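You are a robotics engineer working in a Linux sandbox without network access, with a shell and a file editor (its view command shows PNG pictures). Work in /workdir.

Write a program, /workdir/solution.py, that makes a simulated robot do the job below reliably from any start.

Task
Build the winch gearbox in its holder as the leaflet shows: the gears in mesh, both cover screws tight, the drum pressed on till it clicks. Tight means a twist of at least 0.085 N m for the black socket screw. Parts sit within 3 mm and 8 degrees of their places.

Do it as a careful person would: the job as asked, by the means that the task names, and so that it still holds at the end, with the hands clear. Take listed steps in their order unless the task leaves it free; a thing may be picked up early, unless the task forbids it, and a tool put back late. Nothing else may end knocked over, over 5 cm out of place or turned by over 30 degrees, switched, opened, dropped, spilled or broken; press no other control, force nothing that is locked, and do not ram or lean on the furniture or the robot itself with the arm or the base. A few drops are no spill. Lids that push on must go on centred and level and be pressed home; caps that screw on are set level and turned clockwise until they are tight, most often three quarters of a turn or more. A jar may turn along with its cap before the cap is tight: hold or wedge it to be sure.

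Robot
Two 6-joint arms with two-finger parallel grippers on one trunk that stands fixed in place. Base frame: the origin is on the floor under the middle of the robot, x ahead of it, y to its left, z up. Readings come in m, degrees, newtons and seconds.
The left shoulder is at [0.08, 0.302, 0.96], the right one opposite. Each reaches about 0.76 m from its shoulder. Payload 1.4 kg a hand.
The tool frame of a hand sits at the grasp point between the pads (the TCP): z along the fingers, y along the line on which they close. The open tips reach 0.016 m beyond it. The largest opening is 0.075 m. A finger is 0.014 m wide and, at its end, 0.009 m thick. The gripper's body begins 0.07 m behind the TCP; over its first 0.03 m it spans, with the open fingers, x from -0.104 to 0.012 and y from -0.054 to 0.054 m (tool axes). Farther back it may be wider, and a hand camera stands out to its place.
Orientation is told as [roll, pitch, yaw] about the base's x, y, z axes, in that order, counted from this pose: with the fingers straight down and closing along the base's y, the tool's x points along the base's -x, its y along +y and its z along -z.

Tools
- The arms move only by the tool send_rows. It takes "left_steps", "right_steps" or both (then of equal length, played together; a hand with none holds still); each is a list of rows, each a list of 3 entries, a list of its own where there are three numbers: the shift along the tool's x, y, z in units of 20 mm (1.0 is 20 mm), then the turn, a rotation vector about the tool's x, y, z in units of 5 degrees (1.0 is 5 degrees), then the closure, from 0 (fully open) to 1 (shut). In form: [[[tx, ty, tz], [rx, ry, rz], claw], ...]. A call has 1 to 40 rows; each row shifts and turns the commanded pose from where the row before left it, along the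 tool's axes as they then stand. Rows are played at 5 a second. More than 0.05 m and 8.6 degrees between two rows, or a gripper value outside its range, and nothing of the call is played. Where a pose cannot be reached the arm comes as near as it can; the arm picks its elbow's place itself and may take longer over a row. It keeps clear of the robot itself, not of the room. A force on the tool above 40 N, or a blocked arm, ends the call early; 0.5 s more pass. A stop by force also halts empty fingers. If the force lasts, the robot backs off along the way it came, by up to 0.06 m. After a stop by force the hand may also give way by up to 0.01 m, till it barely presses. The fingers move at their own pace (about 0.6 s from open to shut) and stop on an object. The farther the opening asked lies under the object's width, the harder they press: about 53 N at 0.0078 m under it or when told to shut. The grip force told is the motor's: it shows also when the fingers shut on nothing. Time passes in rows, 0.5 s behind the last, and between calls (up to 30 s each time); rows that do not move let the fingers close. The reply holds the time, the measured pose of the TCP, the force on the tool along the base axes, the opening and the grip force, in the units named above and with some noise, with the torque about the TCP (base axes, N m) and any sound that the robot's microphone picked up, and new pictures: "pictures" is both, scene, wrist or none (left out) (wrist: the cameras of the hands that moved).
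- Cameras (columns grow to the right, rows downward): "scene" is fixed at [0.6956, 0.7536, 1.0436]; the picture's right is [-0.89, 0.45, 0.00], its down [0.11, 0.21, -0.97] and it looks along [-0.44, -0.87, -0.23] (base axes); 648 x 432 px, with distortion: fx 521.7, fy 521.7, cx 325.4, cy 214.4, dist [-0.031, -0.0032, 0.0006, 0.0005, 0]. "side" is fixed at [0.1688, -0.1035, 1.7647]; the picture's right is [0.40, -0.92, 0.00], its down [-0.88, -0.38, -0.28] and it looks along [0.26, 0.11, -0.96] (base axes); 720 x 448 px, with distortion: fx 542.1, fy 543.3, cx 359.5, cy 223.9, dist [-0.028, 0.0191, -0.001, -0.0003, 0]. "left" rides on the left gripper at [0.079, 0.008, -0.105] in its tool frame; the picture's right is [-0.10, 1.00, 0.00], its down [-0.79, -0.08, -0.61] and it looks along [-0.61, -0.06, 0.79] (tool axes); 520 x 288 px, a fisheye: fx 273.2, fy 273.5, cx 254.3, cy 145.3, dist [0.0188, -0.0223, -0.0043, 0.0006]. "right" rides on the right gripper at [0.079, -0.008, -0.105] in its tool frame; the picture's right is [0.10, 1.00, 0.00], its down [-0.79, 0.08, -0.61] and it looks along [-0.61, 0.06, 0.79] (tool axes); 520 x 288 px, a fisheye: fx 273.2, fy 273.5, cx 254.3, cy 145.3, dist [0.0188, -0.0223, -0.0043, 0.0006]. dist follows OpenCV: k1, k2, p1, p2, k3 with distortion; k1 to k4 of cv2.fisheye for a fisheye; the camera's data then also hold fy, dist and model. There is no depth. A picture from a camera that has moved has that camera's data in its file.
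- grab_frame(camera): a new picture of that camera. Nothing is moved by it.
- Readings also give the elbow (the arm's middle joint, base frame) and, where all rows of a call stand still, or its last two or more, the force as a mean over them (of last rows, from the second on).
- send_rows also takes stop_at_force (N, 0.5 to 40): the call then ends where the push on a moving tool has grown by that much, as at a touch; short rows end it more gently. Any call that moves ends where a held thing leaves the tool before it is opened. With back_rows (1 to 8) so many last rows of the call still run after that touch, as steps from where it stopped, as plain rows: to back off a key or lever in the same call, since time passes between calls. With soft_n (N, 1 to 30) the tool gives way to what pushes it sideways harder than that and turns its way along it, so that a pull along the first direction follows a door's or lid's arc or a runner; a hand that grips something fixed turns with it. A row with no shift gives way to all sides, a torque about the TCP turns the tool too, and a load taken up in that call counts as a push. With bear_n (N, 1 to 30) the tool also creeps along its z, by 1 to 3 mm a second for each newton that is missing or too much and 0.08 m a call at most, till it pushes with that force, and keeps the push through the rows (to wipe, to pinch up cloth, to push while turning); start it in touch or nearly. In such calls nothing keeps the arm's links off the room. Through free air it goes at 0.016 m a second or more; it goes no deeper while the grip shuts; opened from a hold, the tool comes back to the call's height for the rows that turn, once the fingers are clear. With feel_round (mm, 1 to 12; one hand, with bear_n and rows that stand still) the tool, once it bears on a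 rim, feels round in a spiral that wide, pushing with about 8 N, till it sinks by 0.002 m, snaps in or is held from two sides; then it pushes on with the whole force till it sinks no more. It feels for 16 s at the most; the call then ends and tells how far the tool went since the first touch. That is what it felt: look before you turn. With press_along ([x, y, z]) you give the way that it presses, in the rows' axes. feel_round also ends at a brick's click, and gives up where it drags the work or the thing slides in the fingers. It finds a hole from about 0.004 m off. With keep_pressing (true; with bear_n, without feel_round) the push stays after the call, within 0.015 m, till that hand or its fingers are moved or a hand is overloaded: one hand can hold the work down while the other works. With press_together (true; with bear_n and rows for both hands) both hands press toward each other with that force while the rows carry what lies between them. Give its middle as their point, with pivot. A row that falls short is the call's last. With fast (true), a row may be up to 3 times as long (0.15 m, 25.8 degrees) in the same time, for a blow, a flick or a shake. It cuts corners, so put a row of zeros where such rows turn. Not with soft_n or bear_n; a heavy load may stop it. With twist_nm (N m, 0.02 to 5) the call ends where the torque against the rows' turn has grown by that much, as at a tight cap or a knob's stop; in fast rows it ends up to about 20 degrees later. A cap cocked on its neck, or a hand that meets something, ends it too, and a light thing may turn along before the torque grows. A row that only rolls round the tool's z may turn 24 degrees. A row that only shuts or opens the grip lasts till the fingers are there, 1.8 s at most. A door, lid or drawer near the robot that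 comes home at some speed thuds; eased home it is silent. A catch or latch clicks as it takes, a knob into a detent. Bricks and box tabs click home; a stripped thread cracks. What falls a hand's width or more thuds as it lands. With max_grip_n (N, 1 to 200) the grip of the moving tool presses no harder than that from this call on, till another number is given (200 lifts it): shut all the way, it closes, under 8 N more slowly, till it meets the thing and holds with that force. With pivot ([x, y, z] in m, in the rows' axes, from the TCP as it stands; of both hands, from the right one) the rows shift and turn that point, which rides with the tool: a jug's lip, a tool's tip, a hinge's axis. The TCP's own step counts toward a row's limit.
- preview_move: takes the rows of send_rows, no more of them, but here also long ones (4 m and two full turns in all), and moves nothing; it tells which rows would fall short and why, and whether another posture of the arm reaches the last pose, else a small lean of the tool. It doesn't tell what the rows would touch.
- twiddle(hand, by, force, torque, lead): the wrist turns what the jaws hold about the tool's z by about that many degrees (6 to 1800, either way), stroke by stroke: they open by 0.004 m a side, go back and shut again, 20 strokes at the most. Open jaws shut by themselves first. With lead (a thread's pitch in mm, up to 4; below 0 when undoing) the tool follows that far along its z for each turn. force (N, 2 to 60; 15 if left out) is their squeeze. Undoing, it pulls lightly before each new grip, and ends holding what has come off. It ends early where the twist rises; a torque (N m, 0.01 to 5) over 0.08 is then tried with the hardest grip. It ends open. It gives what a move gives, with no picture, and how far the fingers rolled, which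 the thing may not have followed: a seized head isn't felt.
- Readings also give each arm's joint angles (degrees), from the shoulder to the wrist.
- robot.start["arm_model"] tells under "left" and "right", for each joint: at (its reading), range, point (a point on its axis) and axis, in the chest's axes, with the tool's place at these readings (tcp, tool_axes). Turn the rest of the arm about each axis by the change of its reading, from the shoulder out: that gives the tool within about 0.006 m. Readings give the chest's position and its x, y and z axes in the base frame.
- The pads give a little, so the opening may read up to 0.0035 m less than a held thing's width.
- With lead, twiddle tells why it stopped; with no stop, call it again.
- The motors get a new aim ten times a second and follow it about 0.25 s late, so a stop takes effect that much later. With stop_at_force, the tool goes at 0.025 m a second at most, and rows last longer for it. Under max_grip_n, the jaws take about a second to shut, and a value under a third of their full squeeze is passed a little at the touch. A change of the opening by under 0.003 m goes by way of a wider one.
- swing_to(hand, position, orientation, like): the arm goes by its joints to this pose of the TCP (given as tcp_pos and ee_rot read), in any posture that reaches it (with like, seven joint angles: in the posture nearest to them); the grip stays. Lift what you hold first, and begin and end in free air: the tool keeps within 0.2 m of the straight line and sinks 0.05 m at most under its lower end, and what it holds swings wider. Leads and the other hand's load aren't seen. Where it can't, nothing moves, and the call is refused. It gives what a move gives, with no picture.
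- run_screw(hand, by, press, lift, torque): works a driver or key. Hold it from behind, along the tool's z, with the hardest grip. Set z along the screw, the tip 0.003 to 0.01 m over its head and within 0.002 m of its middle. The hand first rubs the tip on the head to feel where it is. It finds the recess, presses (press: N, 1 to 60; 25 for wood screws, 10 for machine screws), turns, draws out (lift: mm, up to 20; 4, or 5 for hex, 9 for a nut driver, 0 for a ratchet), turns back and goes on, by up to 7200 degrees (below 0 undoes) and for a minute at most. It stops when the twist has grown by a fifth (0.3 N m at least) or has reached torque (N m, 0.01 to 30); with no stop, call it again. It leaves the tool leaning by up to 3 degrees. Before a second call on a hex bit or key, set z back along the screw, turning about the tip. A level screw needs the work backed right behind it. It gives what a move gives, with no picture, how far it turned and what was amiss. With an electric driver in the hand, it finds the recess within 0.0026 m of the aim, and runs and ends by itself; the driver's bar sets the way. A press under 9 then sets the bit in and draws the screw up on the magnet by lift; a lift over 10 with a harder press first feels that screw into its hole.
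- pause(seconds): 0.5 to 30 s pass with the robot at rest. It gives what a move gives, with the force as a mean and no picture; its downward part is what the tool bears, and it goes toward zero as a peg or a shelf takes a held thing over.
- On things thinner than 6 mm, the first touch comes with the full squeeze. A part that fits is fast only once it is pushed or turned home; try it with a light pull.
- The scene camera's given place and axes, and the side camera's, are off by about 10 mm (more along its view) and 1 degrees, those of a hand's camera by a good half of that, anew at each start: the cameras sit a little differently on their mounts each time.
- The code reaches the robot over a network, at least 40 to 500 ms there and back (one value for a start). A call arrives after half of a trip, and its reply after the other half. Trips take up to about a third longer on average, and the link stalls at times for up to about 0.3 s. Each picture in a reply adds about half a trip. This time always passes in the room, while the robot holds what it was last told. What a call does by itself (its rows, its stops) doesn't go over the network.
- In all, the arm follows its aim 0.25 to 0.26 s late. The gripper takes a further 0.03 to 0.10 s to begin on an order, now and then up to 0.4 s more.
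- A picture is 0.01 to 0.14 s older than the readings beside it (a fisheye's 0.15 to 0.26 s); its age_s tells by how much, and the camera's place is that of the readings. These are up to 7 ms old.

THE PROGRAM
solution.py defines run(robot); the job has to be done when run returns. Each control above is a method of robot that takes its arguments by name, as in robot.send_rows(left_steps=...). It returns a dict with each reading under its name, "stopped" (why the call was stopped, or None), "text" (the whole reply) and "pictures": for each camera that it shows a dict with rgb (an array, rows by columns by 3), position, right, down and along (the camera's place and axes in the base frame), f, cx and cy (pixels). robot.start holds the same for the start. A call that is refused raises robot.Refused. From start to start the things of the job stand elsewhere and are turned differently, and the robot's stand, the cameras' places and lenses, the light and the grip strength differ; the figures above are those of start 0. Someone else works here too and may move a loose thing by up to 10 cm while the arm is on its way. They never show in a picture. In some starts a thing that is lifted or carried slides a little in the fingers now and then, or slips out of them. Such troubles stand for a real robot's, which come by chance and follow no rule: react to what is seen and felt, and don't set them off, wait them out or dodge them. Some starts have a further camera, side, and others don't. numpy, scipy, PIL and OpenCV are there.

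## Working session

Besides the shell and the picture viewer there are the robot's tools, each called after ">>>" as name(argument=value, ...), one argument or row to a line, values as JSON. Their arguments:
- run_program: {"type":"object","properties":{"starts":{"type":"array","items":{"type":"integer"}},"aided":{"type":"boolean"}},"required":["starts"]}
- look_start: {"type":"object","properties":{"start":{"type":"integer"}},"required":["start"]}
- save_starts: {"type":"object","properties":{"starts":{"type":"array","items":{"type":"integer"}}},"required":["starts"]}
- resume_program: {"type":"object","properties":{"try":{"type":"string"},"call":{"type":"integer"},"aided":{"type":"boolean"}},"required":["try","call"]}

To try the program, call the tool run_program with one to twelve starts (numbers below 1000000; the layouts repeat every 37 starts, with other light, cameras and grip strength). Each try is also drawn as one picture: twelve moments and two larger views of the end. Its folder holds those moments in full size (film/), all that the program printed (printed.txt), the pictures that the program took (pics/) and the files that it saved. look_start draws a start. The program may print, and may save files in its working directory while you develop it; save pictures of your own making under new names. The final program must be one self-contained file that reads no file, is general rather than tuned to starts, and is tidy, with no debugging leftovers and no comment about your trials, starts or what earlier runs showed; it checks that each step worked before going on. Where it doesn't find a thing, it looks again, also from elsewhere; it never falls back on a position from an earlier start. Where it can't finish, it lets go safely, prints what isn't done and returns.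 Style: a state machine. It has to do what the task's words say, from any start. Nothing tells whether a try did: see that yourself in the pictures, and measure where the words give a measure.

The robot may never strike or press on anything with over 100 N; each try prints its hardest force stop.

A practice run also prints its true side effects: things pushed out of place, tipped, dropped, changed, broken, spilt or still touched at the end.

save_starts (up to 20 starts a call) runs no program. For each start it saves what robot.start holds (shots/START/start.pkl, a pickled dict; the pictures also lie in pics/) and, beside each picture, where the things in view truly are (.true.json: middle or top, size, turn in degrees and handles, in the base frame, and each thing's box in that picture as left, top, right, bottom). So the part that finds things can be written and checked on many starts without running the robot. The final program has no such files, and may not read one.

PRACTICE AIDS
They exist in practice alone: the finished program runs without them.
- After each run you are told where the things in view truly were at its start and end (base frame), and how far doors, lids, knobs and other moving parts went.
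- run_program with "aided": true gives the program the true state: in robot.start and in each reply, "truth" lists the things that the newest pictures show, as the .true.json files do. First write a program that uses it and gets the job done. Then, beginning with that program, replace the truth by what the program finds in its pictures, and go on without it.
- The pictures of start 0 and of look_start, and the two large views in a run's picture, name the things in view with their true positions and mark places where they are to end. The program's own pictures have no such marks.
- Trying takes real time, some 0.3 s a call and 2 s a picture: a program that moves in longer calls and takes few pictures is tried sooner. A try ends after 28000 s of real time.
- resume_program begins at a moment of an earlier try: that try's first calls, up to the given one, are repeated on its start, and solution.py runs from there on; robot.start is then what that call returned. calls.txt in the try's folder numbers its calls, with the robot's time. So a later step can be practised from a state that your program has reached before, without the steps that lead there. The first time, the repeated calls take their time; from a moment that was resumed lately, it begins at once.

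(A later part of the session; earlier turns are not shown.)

>>> run_program(
  starts=[112,113,114,115,116,117,118,119,120,121,122,123],
)

```text
start 112: the program ran to its end; ended at 1265 s after 531 calls; force stops 0; side effects: none; picture: runs/047_start112/film.png
truly, at the start (base frame, m): bronze bush middle [0.287, -0.135, 0.747], turned -57.0 degrees; short steel shaft middle [0.54, 0.189, 0.769], turned -90.0 degrees; bronze bush middle [0.381, 0.191, 0.747], turned 170.0 degrees; short steel shaft middle [0.54, 0.155, 0.769], turned -90.0 degrees; bronze bush middle [0.574, -0.118, 0.747], turned 43.0 degrees; long steel shaft middle [0.54, 0.121, 0.777], turned -90.0 degrees; black spacer middle [0.304, 0.257, 0.744], turned 159.0 degrees; orange double gear middle [0.297, 0.024, 0.749], turned 142.0 degrees; white pinion middle [0.354, 0.15, 0.749], turned 91.0 degrees; blue output gear middle [0.31, -0.262, 0.744], turned -60.0 degrees; clear gearbox cover middle [0.474, -0.16, 0.753], turned -124.0 degrees; black socket screw middle [0.579, 0.088, 0.748], turned -12.0 degrees; black socket screw middle [0.266, -0.09, 0.748], turned 55.0 degrees; red winch drum middle [0.468, 0.006, 0.751], turned 171.0 degrees; teal mailer right inner wall middle [0.388, 0.534, 0.741], turned to -0.0 degrees (shut 90.0, open 0.0); teal mailer right front ear middle [0.311, 0.6, 0.741], turned to -0.0 degrees (shut 90.0, open 0.0)
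truly, at the end (base frame, m): bronze bush middle [0.38, -0.021, 0.755], turned -30.0 degrees; short steel shaft middle [0.38, 0.039, 0.769], turned -164.0 degrees; bronze bush middle [0.38, 0.039, 0.755], turned 112.0 degrees; short steel shaft middle [0.38, 0.008, 0.769], turned 167.0 degrees; bronze bush middle [0.38, 0.009, 0.755], turned 106.0 degrees; long steel shaft middle [0.38, -0.021, 0.777], turned -108.0 degrees; black spacer middle [0.38, -0.021, 0.766], turned -150.0 degrees; orange double gear middle [0.38, 0.009, 0.771], turned 95.0 degrees; white pinion middle [0.38, 0.039, 0.771], turned -6.0 degrees; blue output gear middle [0.38, -0.021, 0.775], turned 3.0 degrees; clear gearbox cover middle [0.38, 0.001, 0.785], turned -90.0 degrees; black socket screw middle [0.38, -0.058, 0.786], turned 101.0 degrees; black socket screw middle [0.38, 0.058, 0.786], turned -155.0 degrees; red winch drum middle [0.38, -0.021, 0.803], turned -117.0 degrees; teal mailer right inner wall middle [0.388, 0.534, 0.741], turned to -0.0 degrees (shut 90.0, open 0.0); teal mailer right wall top middle [0.388, 0.563, 0.741], turned to -0.0 degrees (shut 90.0, open 0.0)
truly, parts that move: teal mailer right inner wall turns from 90 (shut) to 0 (open) degrees: -0 at the start, -0 to -0 on the way, -0 at the end; teal mailer right front ear turns from 90 (shut) to 0 (open) degrees: -0 at the start, -0 to -0 on the way, -0 at the end; teal mailer right wall top turns from 90 (shut) to 0 (open) degrees: -0 at the start, -0 to -0 on the way, -0 at the end
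take_again: the fingers stand 0 mm apart on the cover
choose: no way was found to take the screw

start 113: the program ran to its end; ended at 1128 s after 439 calls; force stops 0; side effects: none; picture: runs/047_start113/film.png
truly, at the start (base frame, m): bronze bush middle [0.338, 0.13, 0.747], turned -169.0 degrees; short steel shaft middle [0.509, 0.165, 0.769], turned -92.0 degrees; bronze bush middle [0.467, 0.237, 0.747], turned -67.0 degrees; short steel shaft middle [0.508, 0.131, 0.769], turned -92.0 degrees; bronze bush middle [0.222, 0.121, 0.747], turned 121.0 degrees; long steel shaft middle [0.507, 0.097, 0.777], turned -92.0 degrees; black spacer middle [0.336, 0.177, 0.744], turned 119.0 degrees; orange double gear middle [0.251, -0.262, 0.749], turned 27.0 degrees; white pinion middle [0.286, 0.139, 0.749], turned -178.0 degrees; blue output gear middle [0.249, -0.152, 0.744], turned 162.0 degrees; clear gearbox cover middle [0.409, -0.228, 0.753], turned -82.0 degrees; black socket screw middle [0.221, -0.075, 0.748], turned -142.0 degrees; black socket screw middle [0.333, 0.096, 0.748], turned 176.0 degrees; red winch drum middle [0.534, -0.214, 0.751], turned 121.0 degrees; purple gearbox case middle [0.33, -0.05, 0.763], turned -90.0 degrees; address label middle [0.446, 0.34, 0.815], turned -90.0 degrees
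truly, at the end (base frame, m): bronze bush middle [0.33, -0.011, 0.755], turned 157.0 degrees; short steel shaft middle [0.33, -0.011, 0.769], turned -147.0 degrees; short steel shaft middle [0.33, -0.041, 0.769], turned -169.0 degrees; bronze bush middle [0.33, -0.071, 0.755], turned -178.0 degrees; long steel shaft middle [0.33, -0.071, 0.777], turned -95.0 degrees; black spacer middle [0.33, -0.071, 0.766], turned -163.0 degrees; orange double gear middle [0.33, -0.041, 0.771], turned 75.0 degrees; white pinion middle [0.331, -0.01, 0.771], turned 170.0 degrees; blue output gear middle [0.33, -0.071, 0.775], turned 154.0 degrees; clear gearbox cover middle [0.331, -0.049, 0.785], turned -90.0 degrees; black socket screw middle [0.33, -0.108, 0.786], turned 103.0 degrees; black socket screw middle [0.33, 0.008, 0.786], turned -33.0 degrees; red winch drum middle [0.331, -0.071, 0.803], turned -155.0 degrees; teal mailer right inner wall middle [0.338, 0.484, 0.741], turned to -0.0 degrees (shut 90.0, open 0.0); teal mailer right front ear middle [0.261, 0.55, 0.741], turned to -0.0 degrees (shut 90.0, open 0.0); teal mailer right wall top middle [0.338, 0.513, 0.741], turned to -0.0 degrees (shut 90.0, open 0.0)
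truly, parts that move: teal mailer right inner wall turns from 90 (shut) to 0 (open) degrees: -0 at the start, -0 to -0 on the way, -0 at the end; teal mailer right front ear turns from 90 (shut) to 0 (open) degrees: -0 at the start, -0 to -0 on the way, -0 at the end; teal mailer right wall top turns from 90 (shut) to 0 (open) degrees: -0 at the start, -0 to -0 on the way, -0 at the end
grip: the fingers stand 0 mm apart on the spacer

start 114: the program ran to its end; ended at 1031 s after 422 calls; force stops 0; side effects: none; picture: runs/047_start114/film.png
truly, at the start (base frame, m): bronze bush middle [0.621, 0.19, 0.747], turned 147.0 degrees; short steel shaft middle [0.54, 0.239, 0.769], turned -90.0 degrees; bronze bush middle [0.472, 0.026, 0.747], turned -40.0 degrees; short steel shaft middle [0.54, 0.205, 0.769], turned -90.0 degrees; bronze bush middle [0.477, 0.103, 0.747], turned -156.0 degrees; long steel shaft middle [0.54, 0.171, 0.777], turned -90.0 degrees; black spacer middle [0.492, -0.043, 0.744], turned -86.0 degrees; orange double gear middle [0.378, -0.096, 0.749], turned -164.0 degrees; white pinion middle [0.404, 0.217, 0.749], turned -56.0 degrees; blue output gear middle [0.306, 0.148, 0.744], turned 173.0 degrees; clear gearbox cover middle [0.592, -0.076, 0.753], turned -109.0 degrees; black socket screw middle [0.394, 0.164, 0.748], turned 27.0 degrees; black socket screw middle [0.435, 0.124, 0.748], turned -94.0 degrees; red winch drum middle [0.466, -0.154, 0.751], turned -89.0 degrees; purple gearbox case middle [0.38, 0.05, 0.763], turned -90.0 degrees; address label middle [0.496, 0.44, 0.815], turned -90.0 degrees
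truly, at the end (base frame, m): bronze bush middle [0.38, 0.058, 0.755], turned 89.0 degrees; short steel shaft middle [0.38, 0.089, 0.769], turned -125.0 degrees; bronze bush middle [0.38, 0.088, 0.755], turned -13.0 degrees; short steel shaft middle [0.38, 0.059, 0.769], turned 168.0 degrees; bronze bush middle [0.38, 0.029, 0.755], turned 159.0 degrees; long steel shaft middle [0.38, 0.029, 0.777], turned -116.0 degrees; black spacer middle [0.38, 0.029, 0.766], turned -30.0 degrees; orange double gear middle [0.38, 0.059, 0.771], turned -115.0 degrees; white pinion middle [0.38, 0.089, 0.771], turned -124.0 degrees; blue output gear middle [0.38, 0.029, 0.775], turned 134.0 degrees; clear gearbox cover middle [0.38, 0.05, 0.785], turned -90.0 degrees; black socket screw middle [0.38, 0.108, 0.786], turned 173.0 degrees; black socket screw middle [0.38, -0.008, 0.786], turned 9.0 degrees; red winch drum middle [0.38, 0.029, 0.803], turned -65.0 degrees; address label middle [0.496, 0.44, 0.815], turned -90.0 degrees; teal mailer right inner wall middle [0.388, 0.584, 0.741], turned to -0.0 degrees (shut 90.0, open 0.0)
truly, parts that move: teal mailer right inner wall turns from 90 (shut) to 0 (open) degrees: -0 at the start, -0 to -0 on the way, -0 at the end

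start 115: the program ran to its end; ended at 1409 s after 536 calls; force stops 0; side effects: none; picture: runs/047_start115/film.png
truly, at the start (base frame, m): bronze bush middle [0.607, 0.184, 0.747], turned -150.0 degrees; short steel shaft middle [0.523, 0.174, 0.769], turned -86.0 degrees; bronze bush middle [0.5, 0.226, 0.747], turned 59.0 degrees; short steel shaft middle [0.526, 0.14, 0.769], turned -86.0 degrees; bronze bush middle [0.622, -0.011, 0.747], turned -15.0 degrees; long steel shaft middle [0.528, 0.106, 0.777], turned -86.0 degrees; black spacer middle [0.507, -0.097, 0.744], turned 67.0 degrees; orange double gear middle [0.349, -0.015, 0.749], turned -124.0 degrees; white pinion middle [0.434, 0.203, 0.749], turned -37.0 degrees; blue output gear middle [0.437, -0.211, 0.744], turned -78.0 degrees; clear gearbox cover middle [0.618, -0.111, 0.753], turned -93.0 degrees; black socket screw middle [0.409, -0.107, 0.748], turned -75.0 degrees; black socket screw middle [0.489, -0.271, 0.748], turned 30.0 degrees; red winch drum middle [0.351, -0.116, 0.751], turned -39.0 degrees; purple gearbox case middle [0.43, 0.0, 0.763], turned -90.0 degrees; teal mailer right front ear middle [0.361, 0.6, 0.741], turned to -0.0 degrees (shut 90.0, open 0.0)
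truly, at the end (base frame, m): bronze bush middle [0.431, 0.009, 0.755], turned 157.0 degrees; short steel shaft middle [0.43, 0.039, 0.769], turned -117.0 degrees; bronze bush middle [0.431, 0.039, 0.755], turned -38.0 degrees; short steel shaft middle [0.431, 0.009, 0.769], turned 173.0 degrees; bronze bush middle [0.42, -0.026, 0.767], turned 115.0 degrees; long steel shaft middle [0.397, -0.027, 0.767], turned -84.0 degrees; black spacer middle [0.406, -0.027, 0.767], turned 96.0 degrees; orange double gear middle [0.431, 0.009, 0.771], turned -94.0 degrees; white pinion middle [0.431, 0.039, 0.771], turned -74.0 degrees; blue output gear middle [0.392, -0.028, 0.767], turned -89.0 degrees; clear gearbox cover middle [0.375, -0.007, 0.767], turned -78.0 degrees; black socket screw middle [0.409, -0.107, 0.748], turned -75.0 degrees; black socket screw middle [0.489, -0.271, 0.748], turned 30.0 degrees; red winch drum middle [0.351, -0.116, 0.751], turned -39.0 degrees; teal mailer right front ear middle [0.361, 0.6, 0.741], turned to -0.0 degrees (shut 90.0, open 0.0); teal mailer right inner wall middle [0.438, 0.534, 0.741], turned to -0.0 degrees (shut 90.0, open 0.0)
truly, parts that move: teal mailer right front ear turns from 90 (shut) to 0 (open) degrees: -0 at the start, -0 to -0 on the way, -0 at the end; teal mailer right inner wall turns from 90 (shut) to 0 (open) degrees: -0 at the start, -0 to -0 on the way, -0 at the end
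approach: the blue gear is not where it was
take_again: the fingers stand 0 mm apart on the cover
choose: the cover was not found
choose: the cover was not found
choose: the cover was not found
choose: no way was found to take the cover
choose: the cover was not found
choose: the cover was not found
not done: fit the cover
not done: fit the screw
not done: fit the screw
not done: start the screw
not done: tighten the screw
not done: tighten the screw
not done: fit the drum

start 116: the program ran to its end; ended at 987 s after 435 calls; force stops 0; side effects: none; picture: runs/047_start116/film.png
truly, at the start (base frame, m): bronze bush middle [0.444, 0.189, 0.747], turned 160.0 degrees; short steel shaft middle [0.556, 0.22, 0.769], turned -88.0 degrees; bronze bush middle [0.293, 0.293, 0.747], turned 148.0 degrees; short steel shaft middle [0.557, 0.186, 0.769], turned -88.0 degrees; bronze bush middle [0.401, 0.123, 0.747], turned -151.0 degrees; long steel shaft middle [0.558, 0.152, 0.777], turned -88.0 degrees; black spacer middle [0.297, 0.008, 0.744], turned 20.0 degrees; orange double gear middle [0.338, -0.153, 0.749], turned -21.0 degrees; white pinion middle [0.62, -0.023, 0.749], turned 30.0 degrees; blue output gear middle [0.264, 0.097, 0.744], turned 126.0 degrees; clear gearbox cover middle [0.55, -0.135, 0.753], turned -92.0 degrees; black socket screw middle [0.637, -0.087, 0.748], turned -89.0 degrees; black socket screw middle [0.483, 0.278, 0.748], turned -177.0 degrees; red winch drum middle [0.426, -0.133, 0.751], turned 6.0 degrees; address label middle [0.496, 0.39, 0.815], turned -90.0 degrees; label feeder middle [0.541, 0.39, 0.777], turned -90.0 degrees
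truly, at the end (base frame, m): bronze bush middle [0.38, 0.008, 0.755], turned 113.0 degrees; short steel shaft middle [0.38, 0.038, 0.77], turned -54.0 degrees; bronze bush middle [0.38, 0.038, 0.755], turned 67.0 degrees; short steel shaft middle [0.38, 0.009, 0.769], turned -104.0 degrees; bronze bush middle [0.38, -0.022, 0.755], turned -143.0 degrees; long steel shaft middle [0.379, -0.022, 0.777], turned -126.0 degrees; black spacer middle [0.38, -0.021, 0.766], turned 3.0 degrees; orange double gear middle [0.38, 0.009, 0.771], turned 46.0 degrees; white pinion middle [0.38, 0.038, 0.771], turned 79.0 degrees; blue output gear middle [0.379, -0.021, 0.775], turned 127.0 degrees; clear gearbox cover middle [0.38, 0.001, 0.785], turned -91.0 degrees; black socket screw middle [0.38, -0.058, 0.786], turned 86.0 degrees; black socket screw middle [0.38, 0.058, 0.786], turned 8.0 degrees; red winch drum middle [0.379, -0.022, 0.803], turned 18.0 degrees; teal mailer right front ear middle [0.311, 0.6, 0.741], turned to -0.0 degrees (shut 90.0, open 0.0); teal mailer right inner wall middle [0.388, 0.534, 0.741], turned to -0.0 degrees (shut 90.0, open 0.0)
truly, parts that move: teal mailer right front ear turns from 90 (shut) to 0 (open) degrees: -0 at the start, -0 to -0 on the way, -0 at the end; teal mailer right inner wall turns from 90 (shut) to 0 (open) degrees: -0 at the start, -0 to -0 on the way, -0 at the end

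start 117: the program ran to its end; ended at 1064 s after 439 calls; force stops 0; side effects: none; picture: runs/047_start117/film.png
truly, at the start (base frame, m): bronze bush middle [0.257, -0.219, 0.747], turned -81.0 degrees; short steel shaft middle [0.542, 0.101, 0.769], turned -101.0 degrees; bronze bush middle [0.504, -0.148, 0.747], turned 89.0 degrees; short steel shaft middle [0.536, 0.068, 0.769], turned -101.0 degrees; bronze bush middle [0.338, 0.2, 0.747], turned -86.0 degrees; long steel shaft middle [0.529, 0.034, 0.777], turned -101.0 degrees; black spacer middle [0.296, 0.038, 0.744], turned -161.0 degrees; orange double gear middle [0.427, -0.09, 0.749], turned 115.0 degrees; white pinion middle [0.271, 0.079, 0.749], turned -43.0 degrees; blue output gear middle [0.346, -0.299, 0.744], turned 49.0 degrees; clear gearbox cover middle [0.509, -0.248, 0.753], turned -118.0 degrees; black socket screw middle [0.4, -0.186, 0.748], turned -19.0 degrees; red winch drum middle [0.327, 0.083, 0.751], turned 44.0 degrees; purple gearbox case middle [0.33, -0.1, 0.763], turned -90.0 degrees; red-handled hex key middle [0.511, -0.066, 0.789], turned -101.0 degrees; address label middle [0.446, 0.29, 0.815], turned -90.0 degrees
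truly, at the end (base frame, m): bronze bush middle [0.329, -0.121, 0.755], turned -68.0 degrees; short steel shaft middle [0.33, -0.062, 0.769], turned -59.0 degrees; bronze bush middle [0.33, -0.092, 0.755], turned -163.0 degrees; short steel shaft middle [0.33, -0.092, 0.769], turned -137.0 degrees; bronze bush middle [0.33, -0.062, 0.755], turned -149.0 degrees; long steel shaft middle [0.329, -0.122, 0.777], turned -102.0 degrees; orange double gear middle [0.33, -0.091, 0.771], turned 101.0 degrees; white pinion middle [0.33, -0.062, 0.771], turned -52.0 degrees; blue output gear middle [0.329, -0.122, 0.775], turned 119.0 degrees; clear gearbox cover middle [0.329, -0.099, 0.785], turned -91.0 degrees; black socket screw middle [0.33, -0.042, 0.786], turned 166.0 degrees; black socket screw middle [0.33, -0.158, 0.786], turned -65.0 degrees; red winch drum middle [0.329, -0.122, 0.803], turned 91.0 degrees; teal mailer right front ear middle [0.261, 0.5, 0.741], turned to -0.0 degrees (shut 90.0, open 0.0); teal mailer right inner wall middle [0.338, 0.434, 0.741], turned to -0.0 degrees (shut 90.0, open 0.0); teal mailer right wall top middle [0.338, 0.463, 0.741], turned to -0.0 degrees (shut 90.0, open 0.0)
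truly, parts that move: teal mailer right front ear turns from 90 (shut) to 0 (open) degrees: -0 at the start, -0 to -0 on the way, -0 at the end; teal mailer right inner wall turns from 90 (shut) to 0 (open) degrees: -0 at the start, -0 to -0 on the way, -0 at the end; teal mailer right wall top turns from 90 (shut) to 0 (open) degrees: -0 at the start, -0 to -0 on the way, -0 at the end
approach: the orange gear is not where it was
run_down: the fingers stand 0 mm apart on the screw

start 118: the program ran to its end; ended at 1234 s after 425 calls; force stops 0; side effects: none; picture: runs/047_start118/film.png
truly, at the start (base frame, m): bronze bush middle [0.538, 0.031, 0.747], turned -151.0 degrees; short steel shaft middle [0.417, 0.161, 0.769], turned -85.0 degrees; bronze bush middle [0.281, -0.228, 0.747], turned -154.0 degrees; short steel shaft middle [0.42, 0.127, 0.769], turned -85.0 degrees; bronze bush middle [0.284, 0.086, 0.747], turned -116.0 degrees; long steel shaft middle [0.423, 0.093, 0.777], turned -85.0 degrees; black spacer middle [0.368, -0.024, 0.744], turned 87.0 degrees; orange double gear middle [0.188, -0.042, 0.749], turned 111.0 degrees; white pinion middle [0.389, -0.064, 0.749], turned -114.0 degrees; blue output gear middle [0.357, -0.192, 0.744], turned 107.0 degrees; clear gearbox cover middle [0.511, -0.129, 0.753], turned -105.0 degrees; black socket screw middle [0.221, 0.204, 0.748], turned 46.0 degrees; black socket screw middle [0.522, 0.131, 0.748], turned 172.0 degrees; red winch drum middle [0.269, -0.285, 0.751], turned -145.0 degrees; red-handled hex key middle [0.431, -0.008, 0.789], turned -85.0 degrees; drilled parts block middle [0.424, 0.077, 0.752], turned -85.0 degrees
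truly, at the end (base frame, m): bronze bush middle [0.281, -0.042, 0.755], turned 166.0 degrees; short steel shaft middle [0.281, -0.042, 0.769], turned -72.0 degrees; bronze bush middle [0.28, -0.072, 0.755], turned -127.0 degrees; short steel shaft middle [0.28, -0.012, 0.769], turned -59.0 degrees; bronze bush middle [0.28, -0.012, 0.755], turned -163.0 degrees; long steel shaft middle [0.281, -0.072, 0.777], turned -77.0 degrees; black spacer middle [0.281, -0.072, 0.766], turned -178.0 degrees; orange double gear middle [0.281, -0.042, 0.771], turned -176.0 degrees; white pinion middle [0.28, -0.012, 0.771], turned 29.0 degrees; blue output gear middle [0.281, -0.072, 0.775], turned 155.0 degrees; clear gearbox cover middle [0.281, -0.049, 0.785], turned -90.0 degrees; black socket screw middle [0.28, -0.108, 0.786], turned -116.0 degrees; black socket screw middle [0.28, 0.008, 0.786], turned -17.0 degrees; red winch drum middle [0.281, -0.072, 0.803], turned -110.0 degrees; address label middle [0.396, 0.34, 0.815], turned -90.0 degrees; teal mailer right inner wall middle [0.288, 0.484, 0.741], turned to -0.0 degrees (shut 90.0, open 0.0)
truly, parts that move: teal mailer right inner wall turns from 90 (shut) to 0 (open) degrees: -0 at the start, -0 to -0 on the way, -0 at the end; teal mailer right front ear turns from 90 (shut) to 0 (open) degrees: -0 at the start, -0 to -0 on the way, -0 at the end
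approach: the bush is not where it was

start 119: the program ran to its end; ended at 1315 s after 472 calls; force stops 0; side effects: none; picture: runs/047_start119/film.png
truly, at the start (base frame, m): bronze bush middle [0.264, 0.234, 0.747], turned -175.0 degrees; short steel shaft middle [0.521, 0.217, 0.769], turned -111.0 degrees; bronze bush middle [0.205, 0.056, 0.747], turned -9.0 degrees; short steel shaft middle [0.509, 0.186, 0.769], turned -111.0 degrees; bronze bush middle [0.312, 0.309, 0.747], turned 50.0 degrees; long steel shaft middle [0.497, 0.154, 0.777], turned -111.0 degrees; black spacer middle [0.201, 0.007, 0.744], turned 89.0 degrees; orange double gear middle [0.206, -0.148, 0.749], turned 87.0 degrees; white pinion middle [0.25, 0.285, 0.749], turned -86.0 degrees; blue output gear middle [0.37, 0.084, 0.744], turned 104.0 degrees; clear gearbox cover middle [0.378, -0.068, 0.753], turned -105.0 degrees; black socket screw middle [0.287, -0.065, 0.748], turned 103.0 degrees; black socket screw middle [0.311, -0.096, 0.748], turned 33.0 degrees; red winch drum middle [0.347, 0.207, 0.751], turned 42.0 degrees; red-handled hex key middle [0.46, 0.059, 0.789], turned -111.0 degrees; address label middle [0.396, 0.44, 0.815], turned -90.0 degrees
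truly, at the end (base frame, m): bronze bush middle [0.28, 0.029, 0.755], turned -123.0 degrees; short steel shaft middle [0.28, 0.089, 0.769], turned -158.0 degrees; bronze bush middle [0.28, 0.059, 0.755], turned -54.0 degrees; short steel shaft middle [0.28, 0.059, 0.77], turned 178.0 degrees; bronze bush middle [0.28, 0.089, 0.755], turned -31.0 degrees; long steel shaft middle [0.28, 0.029, 0.777], turned -135.0 degrees; orange double gear middle [0.28, 0.059, 0.771], turned 112.0 degrees; white pinion middle [0.28, 0.089, 0.771], turned -86.0 degrees; blue output gear middle [0.28, 0.029, 0.775], turned -168.0 degrees; clear gearbox cover middle [0.281, 0.052, 0.785], turned -90.0 degrees; black socket screw middle [0.28, 0.108, 0.786], turned -121.0 degrees; black socket screw middle [0.28, -0.008, 0.786], turned 168.0 degrees; red winch drum middle [0.28, 0.029, 0.803], turned 18.0 degrees; address label middle [0.396, 0.44, 0.815], turned -90.0 degrees; teal mailer right inner wall middle [0.288, 0.584, 0.741], turned to -0.0 degrees (shut 90.0, open 0.0); label feeder middle [0.441, 0.44, 0.777], turned -90.0 degrees
truly, parts that move: teal mailer right inner wall turns from 90 (shut) to 0 (open) degrees: -0 at the start, -0 to -0 on the way, -0 at the end

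start 120: the program ran to its end; ended at 1027 s after 434 calls; force stops 0; side effects: none; picture: runs/047_start120/film.png
truly, at the start (base frame, m): bronze bush middle [0.45, 0.194, 0.747], turned -152.0 degrees; short steel shaft middle [0.484, 0.102, 0.769], turned -88.0 degrees; bronze bush middle [0.561, -0.02, 0.747], turned 154.0 degrees; short steel shaft middle [0.485, 0.068, 0.769], turned -88.0 degrees; bronze bush middle [0.406, 0.001, 0.747], turned 116.0 degrees; long steel shaft middle [0.486, 0.034, 0.777], turned -88.0 degrees; black spacer middle [0.316, 0.021, 0.744], turned -10.0 degrees; orange double gear middle [0.408, -0.319, 0.749], turned -40.0 degrees; white pinion middle [0.579, 0.082, 0.749], turned 145.0 degrees; blue output gear middle [0.237, -0.185, 0.744], turned -118.0 degrees; clear gearbox cover middle [0.547, -0.197, 0.753], turned -75.0 degrees; black socket screw middle [0.228, 0.004, 0.748], turned -69.0 degrees; black socket screw middle [0.231, -0.272, 0.748], turned -70.0 degrees; red winch drum middle [0.437, -0.17, 0.751], turned -121.0 degrees; teal mailer right inner wall middle [0.338, 0.434, 0.741], turned to -0.0 degrees (shut 90.0, open 0.0); teal mailer right wall top middle [0.338, 0.463, 0.741], turned to -0.0 degrees (shut 90.0, open 0.0)
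truly, at the end (base frame, m): bronze bush middle [0.33, -0.122, 0.755], turned -10.0 degrees; short steel shaft middle [0.329, -0.092, 0.769], turned -92.0 degrees; bronze bush middle [0.329, -0.092, 0.755], turned 147.0 degrees; short steel shaft middle [0.329, -0.062, 0.769], turned -61.0 degrees; bronze bush middle [0.329, -0.062, 0.755], turned 142.0 degrees; long steel shaft middle [0.329, -0.122, 0.777], turned -89.0 degrees; black spacer middle [0.33, -0.122, 0.766], turned -10.0 degrees; orange double gear middle [0.329, -0.092, 0.771], turned 57.0 degrees; white pinion middle [0.329, -0.062, 0.771], turned 79.0 degrees; blue output gear middle [0.329, -0.122, 0.775], turned -115.0 degrees; clear gearbox cover middle [0.329, -0.1, 0.785], turned -90.0 degrees; black socket screw middle [0.33, -0.158, 0.786], turned 44.0 degrees; black socket screw middle [0.33, -0.042, 0.786], turned 70.0 degrees; red winch drum middle [0.33, -0.122, 0.803], turned -96.0 degrees; teal mailer right front ear middle [0.262, 0.499, 0.741], turned to -0.0 degrees (shut 90.0, open 0.0); teal mailer right inner wall middle [0.338, 0.434, 0.741], turned to -0.0 degrees (shut 90.0, open 0.0)
truly, parts that move: teal mailer right inner wall turns from 90 (shut) to 0 (open) degrees: -0 at the start, -0 to -0 on the way, -0 at the end; teal mailer right wall top turns from 90 (shut) to 0 (open) degrees: -0 at the start, -0 to -0 on the way, -0 at the end; teal mailer right front ear turns from 90 (shut) to 0 (open) degrees: -0 at the start, -0 to -0 on the way, -0 at the end

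start 121: the program ran to its end; ended at 1199 s after 428 calls; force stops 0; side effects: none; picture: runs/047_start121/film.png
truly, at the start (base frame, m): bronze bush middle [0.393, 0.288, 0.747], turned -95.0 degrees; short steel shaft middle [0.48, 0.23, 0.769], turned -81.0 degrees; bronze bush middle [0.378, -0.082, 0.747], turned 62.0 degrees; short steel shaft middle [0.485, 0.196, 0.769], turned -81.0 degrees; bronze bush middle [0.436, -0.065, 0.747], turned 83.0 degrees; long steel shaft middle [0.49, 0.163, 0.777], turned -81.0 degrees; black spacer middle [0.378, 0.17, 0.744], turned -140.0 degrees; orange double gear middle [0.247, -0.176, 0.749], turned -93.0 degrees; white pinion middle [0.304, 0.287, 0.749], turned 173.0 degrees; blue output gear middle [0.324, -0.193, 0.744], turned -110.0 degrees; clear gearbox cover middle [0.504, -0.091, 0.753], turned -92.0 degrees; black socket screw middle [0.423, 0.261, 0.748], turned -80.0 degrees; black socket screw middle [0.232, -0.041, 0.748], turned -118.0 degrees; red winch drum middle [0.581, 0.057, 0.751], turned 30.0 degrees; red-handled hex key middle [0.505, 0.062, 0.789], turned -81.0 degrees; purple gearbox case middle [0.33, 0.05, 0.763], turned -90.0 degrees
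truly, at the end (base frame, m): bronze bush middle [0.331, 0.089, 0.755], turned -68.0 degrees; short steel shaft middle [0.331, 0.089, 0.769], turned -153.0 degrees; bronze bush middle [0.33, 0.029, 0.755], turned 80.0 degrees; short steel shaft middle [0.331, 0.059, 0.769], turned -161.0 degrees; bronze bush middle [0.331, 0.058, 0.755], turned 110.0 degrees; long steel shaft middle [0.329, 0.029, 0.777], turned -134.0 degrees; orange double gear middle [0.331, 0.059, 0.771], turned -68.0 degrees; white pinion middle [0.331, 0.089, 0.771], turned 130.0 degrees; blue output gear middle [0.329, 0.029, 0.775], turned -66.0 degrees; clear gearbox cover middle [0.33, 0.051, 0.785], turned -91.0 degrees; black socket screw middle [0.33, 0.108, 0.786], turned 46.0 degrees; black socket screw middle [0.33, -0.008, 0.786], turned 16.0 degrees; red winch drum middle [0.329, 0.029, 0.803], turned 174.0 degrees; address label middle [0.446, 0.44, 0.815], turned -90.0 degrees; teal mailer right inner wall middle [0.338, 0.584, 0.741], turned to -0.0 degrees (shut 90.0, open 0.0); label feeder middle [0.491, 0.44, 0.777], turned -90.0 degrees
truly, parts that move: teal mailer right inner wall turns from 90 (shut) to 0 (open) degrees: -0 at the start, -0 to -0 on the way, -0 at the end
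approach: the bush is not where it was

start 122: the program ran to its end; ended at 1061 s after 416 calls; force stops 0; side effects: none; picture: runs/047_start122/film.png
truly, at the start (base frame, m): bronze bush middle [0.301, 0.144, 0.747], turned 59.0 degrees; short steel shaft middle [0.551, 0.292, 0.769], turned -92.0 degrees; bronze bush middle [0.454, 0.051, 0.747], turned 135.0 degrees; short steel shaft middle [0.55, 0.258, 0.769], turned -92.0 degrees; bronze bush middle [0.392, 0.269, 0.747], turned 71.0 degrees; long steel shaft middle [0.549, 0.224, 0.777], turned -92.0 degrees; black spacer middle [0.294, 0.071, 0.744], turned -2.0 degrees; orange double gear middle [0.352, -0.095, 0.749], turned 130.0 degrees; white pinion middle [0.444, 0.213, 0.749], turned 30.0 degrees; blue output gear middle [0.423, -0.185, 0.744], turned -165.0 degrees; clear gearbox cover middle [0.54, -0.065, 0.753], turned -90.0 degrees; black socket screw middle [0.322, 0.212, 0.748], turned 172.0 degrees; black socket screw middle [0.467, 0.037, 0.748], turned 169.0 degrees; red winch drum middle [0.601, 0.041, 0.751], turned 92.0 degrees; red-handled hex key middle [0.545, 0.122, 0.789], turned -92.0 degrees; purple gearbox case middle [0.38, 0.05, 0.763], turned -90.0 degrees
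truly, at the end (base frame, m): bronze bush middle [0.381, 0.089, 0.755], turned 22.0 degrees; short steel shaft middle [0.381, 0.089, 0.769], turned 67.0 degrees; bronze bush middle [0.38, 0.029, 0.755], turned 45.0 degrees; short steel shaft middle [0.381, 0.059, 0.77], turned -173.0 degrees; bronze bush middle [0.38, 0.059, 0.755], turned 23.0 degrees; long steel shaft middle [0.38, 0.028, 0.777], turned -115.0 degrees; black spacer middle [0.38, 0.028, 0.766], turned 55.0 degrees; orange double gear middle [0.38, 0.059, 0.771], turned -157.0 degrees; white pinion middle [0.381, 0.089, 0.771], turned -37.0 degrees; blue output gear middle [0.38, 0.028, 0.775], turned -105.0 degrees; clear gearbox cover middle [0.38, 0.05, 0.785], turned -91.0 degrees; black socket screw middle [0.38, -0.008, 0.786], turned -52.0 degrees; black socket screw middle [0.38, 0.108, 0.786], turned -29.0 degrees; red winch drum middle [0.38, 0.028, 0.803], turned 81.0 degrees; address label middle [0.496, 0.44, 0.815], turned -90.0 degrees; teal mailer right inner wall middle [0.388, 0.584, 0.741], turned to -0.0 degrees (shut 90.0, open 0.0)
truly, parts that move: teal mailer right inner wall turns from 90 (shut) to 0 (open) degrees: -0 at the start, -0 to -0 on the way, -0 at the end

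start 123: the program ran to its end; ended at 1226 s after 511 calls; force stops 0; side effects: none; picture: runs/047_start123/film.png
truly, at the start (base frame, m): bronze bush middle [0.334, 0.188, 0.747], turned -60.0 degrees; short steel shaft middle [0.536, 0.155, 0.769], turned -92.0 degrees; bronze bush middle [0.385, 0.139, 0.747], turned -92.0 degrees; short steel shaft middle [0.535, 0.121, 0.769], turned -92.0 degrees; bronze bush middle [0.408, 0.178, 0.747], turned 161.0 degrees; long steel shaft middle [0.534, 0.087, 0.777], turned -92.0 degrees; black spacer middle [0.5, 0.23, 0.744], turned -101.0 degrees; orange double gear middle [0.337, -0.195, 0.749], turned -38.0 degrees; white pinion middle [0.311, -0.075, 0.749], turned -143.0 degrees; blue output gear middle [0.543, -0.236, 0.744], turned -89.0 degrees; clear gearbox cover middle [0.553, -0.116, 0.753], turned -87.0 degrees; black socket screw middle [0.579, 0.153, 0.748], turned -144.0 degrees; black socket screw middle [0.621, -0.147, 0.748], turned -107.0 degrees; red winch drum middle [0.448, -0.131, 0.751], turned -89.0 degrees; purple gearbox case middle [0.38, 0.0, 0.763], turned -90.0 degrees; red-handled hex key middle [0.531, -0.015, 0.789], turned -92.0 degrees
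truly, at the end (base frame, m): bronze bush middle [0.38, 0.039, 0.755], turned -120.0 degrees; short steel shaft middle [0.38, 0.039, 0.77], turned -161.0 degrees; bronze bush middle [0.38, 0.009, 0.755], turned -126.0 degrees; short steel shaft middle [0.38, 0.009, 0.77], turned 172.0 degrees; bronze bush middle [0.38, -0.021, 0.755], turned 168.0 degrees; black spacer middle [0.38, -0.021, 0.766], turned -59.0 degrees; orange double gear middle [0.38, 0.009, 0.771], turned 19.0 degrees; white pinion middle [0.38, 0.039, 0.771], turned -136.0 degrees; blue output gear middle [0.38, -0.021, 0.775], turned -32.0 degrees; clear gearbox cover middle [0.381, 0.001, 0.785], turned -90.0 degrees; black socket screw middle [0.38, -0.058, 0.786], turned -41.0 degrees; black socket screw middle [0.38, 0.058, 0.786], turned -26.0 degrees; red winch drum middle [0.38, -0.021, 0.803], turned -65.0 degrees; teal mailer right inner wall middle [0.388, 0.534, 0.741], turned to -0.0 degrees (shut 90.0, open 0.0); address label middle [0.496, 0.39, 0.815], turned -90.0 degrees; teal mailer right front ear middle [0.311, 0.6, 0.741], turned to -0.0 degrees (shut 90.0, open 0.0)
truly, parts that move: teal mailer right inner wall turns from 90 (shut) to 0 (open) degrees: -0 at the start, -0 to -0 on the way, -0 at the end; teal mailer right front ear turns from 90 (shut) to 0 (open) degrees: -0 at the start, -0 to -0 on the way, -0 at the end
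grip: the fingers stand 0 mm apart on the spacer
grip: the screw is not where it was
```

```bash
cd /workdir; cmp solution.py final_v12.py && echo same; ls runs | tail -15; ls runs/047_start115 runs/047_start115/film; ls runs/047_start115/pics | tail -40; cat runs/047_start115/printed.txt; wc -l solution.py
```

```text
same
046_start77
046_start78
046_start96
047_start112
047_start113
047_start114
047_start115
047_start116
047_start117
047_start118
047_start119
047_start120
047_start121
047_start122
047_start123
runs/047_start115:
calls.txt
film
film.png
pics
printed.txt
solution.py

runs/047_start115/film:
00_0s.png
01_43s.png
02_72s.png
03_142s.png
04_243s.png
05_353s.png
06_438s.png
07_606s.png
08_830s.png
09_1093s.png
10_1218s.png
11_1409s.png
548_right.json
548_right.png
550_right.json
550_right.png
552_right.json
552_right.png
554_right.json
554_right.png
556_right.json
556_right.png
558_right.json
558_right.png
560_right.json
560_right.png
562_right.json
562_right.png
564_right.json
564_right.png
566_right.json
566_right.png
568_right.json
568_right.png
570_right.json
570_right.png
573_right.json
573_right.png
576_left.json
576_left.png
578_left.json
578_left.png
580_left.json
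580_left.png
582_left.json
582_left.png
584_left.json
584_left.png
586_left.json
586_left.png
588_left.json
588_left.png
approach: the blue gear is not where it was
take_again: the fingers stand 0 mm apart on the cover
choose: the cover was not found
choose: the cover was not found
choose: the cover was not found
choose: no way was found to take the cover
choose: the cover was not found
choose: the cover was not found
not done: fit the cover
not done: fit the screw
not done: fit the screw
not done: start the screw
not done: tighten the screw
not done: tighten the screw
not done: fit the drum
2728 solution.py
```

View /workdir/runs/047_start115/film.png

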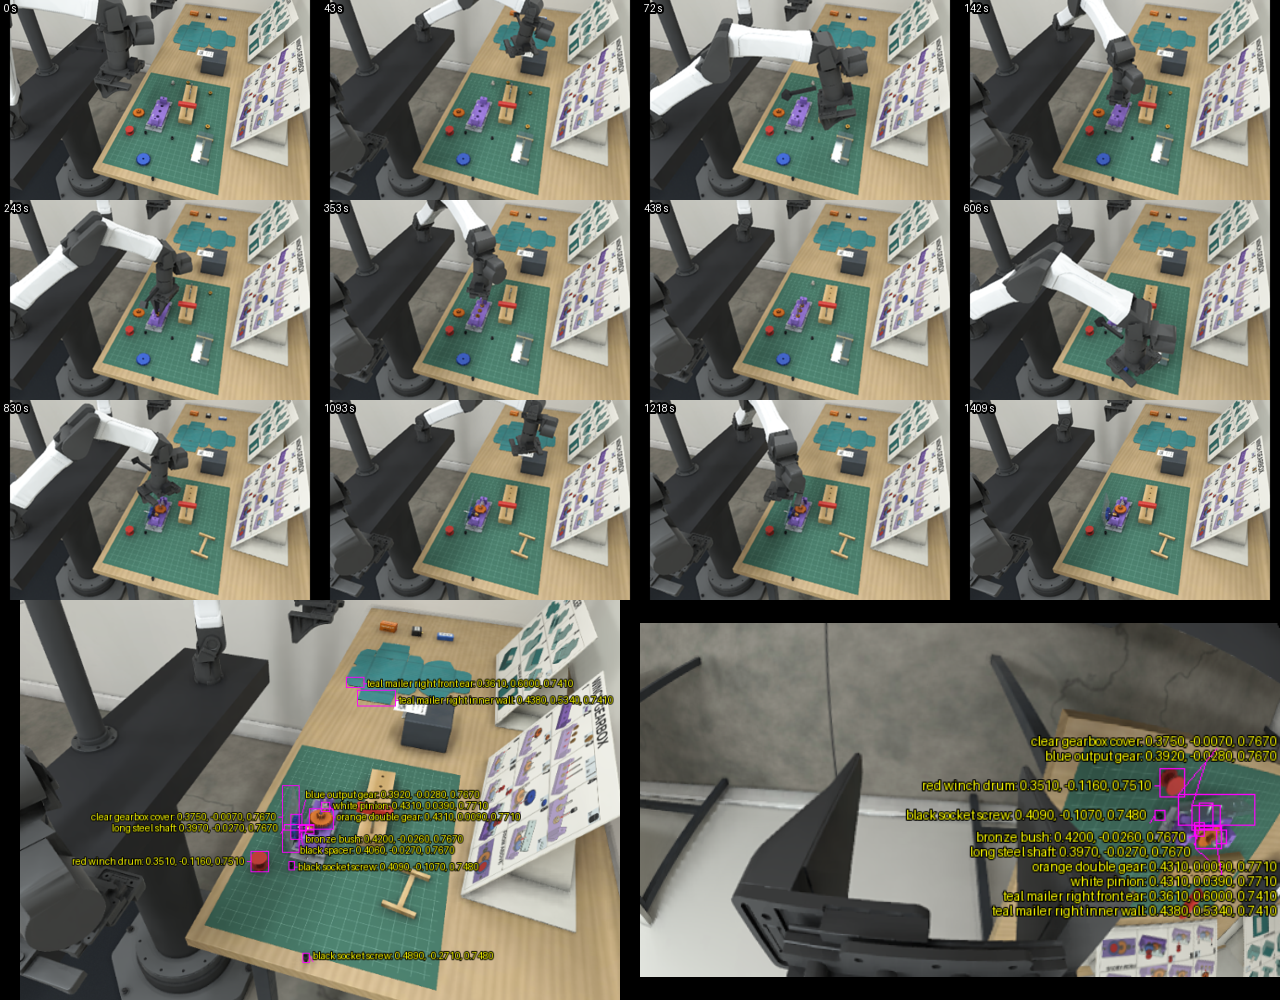

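```bash
cd /workdir; cat /tmp/m.py; awk '{ if (1) print }' runs/047_start115/calls.txt | cut -c1-170 | sed -n '380,500p'; ls runs/047_start115/pics/*.png | sed 's/.*\///' | tr '\n' ' '
```

```text
import sys
from PIL import Image, ImageDraw
run=sys.argv[1]; out=sys.argv[2]; names=sys.argv[3:]
import glob
ims=[]
for n in names:
    f=glob.glob(f'runs/{run}/pics/{int(n):03d}_*.png')[0]
    im=Image.open(f).convert('RGB').crop((130,70,400,288)).resize((432,349),Image.LANCZOS)
    ImageDraw.Draw(im).text((4,4),n,fill=(255,255,0)); ims.append(im)
W=4; H=(len(ims)+W-1)//W
s=Image.new('RGB',(432*W,349*H))
for i,im in enumerate(ims): s.paste(im,(432*(i%W),349*(i//W)))
s.save(out)
380 925.0 s send_rows
381 926.0 s send_rows
382 931.0 s send_rows
383 931.9 s send_rows
384 934.9 s send_rows
385 935.8 s send_rows
386 954.7 s send_rows
387 955.7 s send_rows
388 958.6 s send_rows
389 959.6 s send_rows
390 962.7 s send_rows
391 963.6 s send_rows
392 967.8 s send_rows
393 968.7 s send_rows
394 973.3 s send_rows
395 974.2 s send_rows
396 979.2 s send_rows
397 980.1 s send_rows
398 983.3 s send_rows
399 984.2 s send_rows
400 988.0 s send_rows
401 992.8 s send_rows
402 993.8 s send_rows
403 996.7 s send_rows
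404 997.7 s send_rows
405 1000.8 s send_rows
406 1001.8 s send_rows
407 1005.9 s send_rows
408 1006.8 s send_rows
409 1011.4 s send_rows
410 1012.4 s send_rows
411 1017.3 s send_rows
412 1018.3 s send_rows
413 1021.4 s send_rows
414 1022.3 s send_rows
415 1036.7 s send_rows
416 1037.6 s send_rows
417 1040.3 s send_rows
418 1041.3 s send_rows
419 1044.4 s send_rows
420 1045.4 s send_rows
421 1049.5 s send_rows
422 1050.4 s send_rows
423 1054.9 s send_rows
424 1055.9 s send_rows
425 1060.6 s send_rows
426 1061.6 s send_rows
427 1064.7 s send_rows
428 1065.6 s send_rows
429 1070.0 s send_rows
430 1075.1 s send_rows
431 1076.0 s send_rows
432 1078.8 s send_rows
433 1079.7 s send_rows
434 1082.8 s send_rows
435 1083.8 s send_rows
436 1087.9 s send_rows
437 1088.9 s send_rows
438 1093.2 s send_rows
439 1094.2 s send_rows
440 1099.1 s send_rows
441 1100.0 s send_rows
442 1103.0 s send_rows
443 1103.9 s send_rows
444 1118.0 s send_rows
445 1119.0 s send_rows
446 1122.2 s send_rows
447 1123.1 s send_rows
448 1126.2 s send_rows
449 1127.2 s send_rows
450 1131.4 s send_rows
451 1132.3 s send_rows
452 1136.9 s send_rows
453 1137.8 s send_rows
454 1143.0 s send_rows
455 1143.9 s send_rows
456 1146.9 s send_rows
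457 1147.8 s send_rows
458 1152.8 s send_rows
459 1158.3 s send_rows
460 1159.3 s send_rows
461 1162.0 s send_rows
462 1162.9 s send_rows
463 1166.0 s send_rows
464 1167.0 s send_rows
465 1171.0 s send_rows
466 1172.0 s send_rows
467 1176.5 s send_rows
468 1177.5 s send_rows
469 1182.6 s send_rows
470 1183.6 s send_rows
471 1186.5 s send_rows
472 1187.5 s send_rows
473 1212.2 s send_rows
474 1218.0 s send_rows
475 1218.9 s send_rows
476 1225.1 s send_rows
477 1226.0 s send_rows
478 1243.5 s send_rows
479 1244.4 s send_rows
480 1247.3 s send_rows
481 1248.3 s send_rows
482 1251.4 s send_rows
483 1252.4 s send_rows
484 1256.4 s send_rows
485 1257.3 s send_rows
486 1261.9 s send_rows
487 1262.9 s send_rows
488 1268.0 s send_rows
489 1268.9 s send_rows
490 1272.0 s send_rows
491 1273.0 s send_rows
492 1277.4 s send_rows
493 1282.8 s send_rows
494 1283.9 s send_rows
495 1287.0 s send_rows
496 1288.0 s send_rows
497 1291.0 s send_rows
498 1292.0 s send_rows
499 1296.0 s send_rows
500 1297.0 s send_rows
000_left.png 000_right.png 000_scene.png 000_side.png 003_left.png 006_left.png 008_left.png 011_left.png 013_left.png 016_left.png 018_left.png 021_left.png 024_left.png 027_left.png 032_right.png 034_right.png 037_right.png 039_right.png 042_right.png 045_right.png 048_right.png 053_left.png 056_left.png 059_left.png 062_left.png 064_left.png 071_left.png 076_right.png 079_right.png 082_right.png 089_right.png 091_right.png 095_right.png 097_right.png 100_right.png 102_right.png 106_right.png 111_left.png 113_left.png 116_left.png 123_left.png 125_left.png 129_left.png 131_left.png 133_left.png 135_left.png 141_left.png 144_left.png 146_left.png 150_left.png 152_left.png 154_left.png 159_left.png 162_left.png 164_left.png 167_left.png 170_left.png 172_left.png 174_left.png 176_left.png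 181_left.png 184_left.png 186_left.png 189_left.png 192_left.png 194_left.png 198_left.png 202_right.png 204_right.png 207_right.png 209_right.png 213_right.png 215_right.png 217_right.png 224_right.png 227_right.png 229_right.png 232_right.png 234_right.png 236_right.png 244_right.png 248_left.png 250_left.png 254_left.png 256_left.png 258_left.png 265_left.png 270_right.png 273_right.png 275_right.png 277_right.png 280_right.png 282_right.png 285_right.png 287_right.png 290_right.png 292_right.png 294_right.png 311_right.png 315_right.png 317_right.png 320_right.png 326_right.png 328_right.png 330_right.png 334_right.png 336_right.png 339_right.png 341_right.png 343_right.png 345_right.png 378_right.png 389_right.png 391_right.png 394_right.png 396_right.png 398_right.png 400_right.png 402_right.png 404_right.png 406_right.png 409_right.png 411_right.png 413_right.png 415_right.png 418_left.png 420_left.png 422_left.png 424_left.png 427_left.png 429_left.png 431_left.png 433_left.png 435_left.png 437_left.png 439_left.png 441_left.png 444_left.png 446_left.png 449_right.png 451_right.png 453_right.png 455_right.png 457_right.png 459_right.png 461_right.png 464_right.png 466_right.png 468_right.png 470_right.png 472_right.png 474_right.png 476_right.png 479_left.png 481_left.png 483_left.png 485_left.png 488_left.png 490_left.png 492_left.png 494_left.png 496_left.png 498_left.png 500_left.png 502_left.png 504_left.png 506_left.png 510_right.png 512_right.png 514_right.png 516_right.png 518_right.png 520_right.png 522_right.png 526_left.png 528_left.png 530_left.png 532_left.png 534_left.png 536_left.png 538_left.png 540_left.png 542_left.png 546_right.png 548_right.png 550_right.png 552_right.png 554_right.png 556_right.png 558_right.png 560_right.png 562_right.png 564_right.png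 566_right.png 568_right.png 570_right.png 573_right.png 576_left.png 578_left.png 580_left.png 582_left.png 584_left.png 586_left.png 588_left.png 
```

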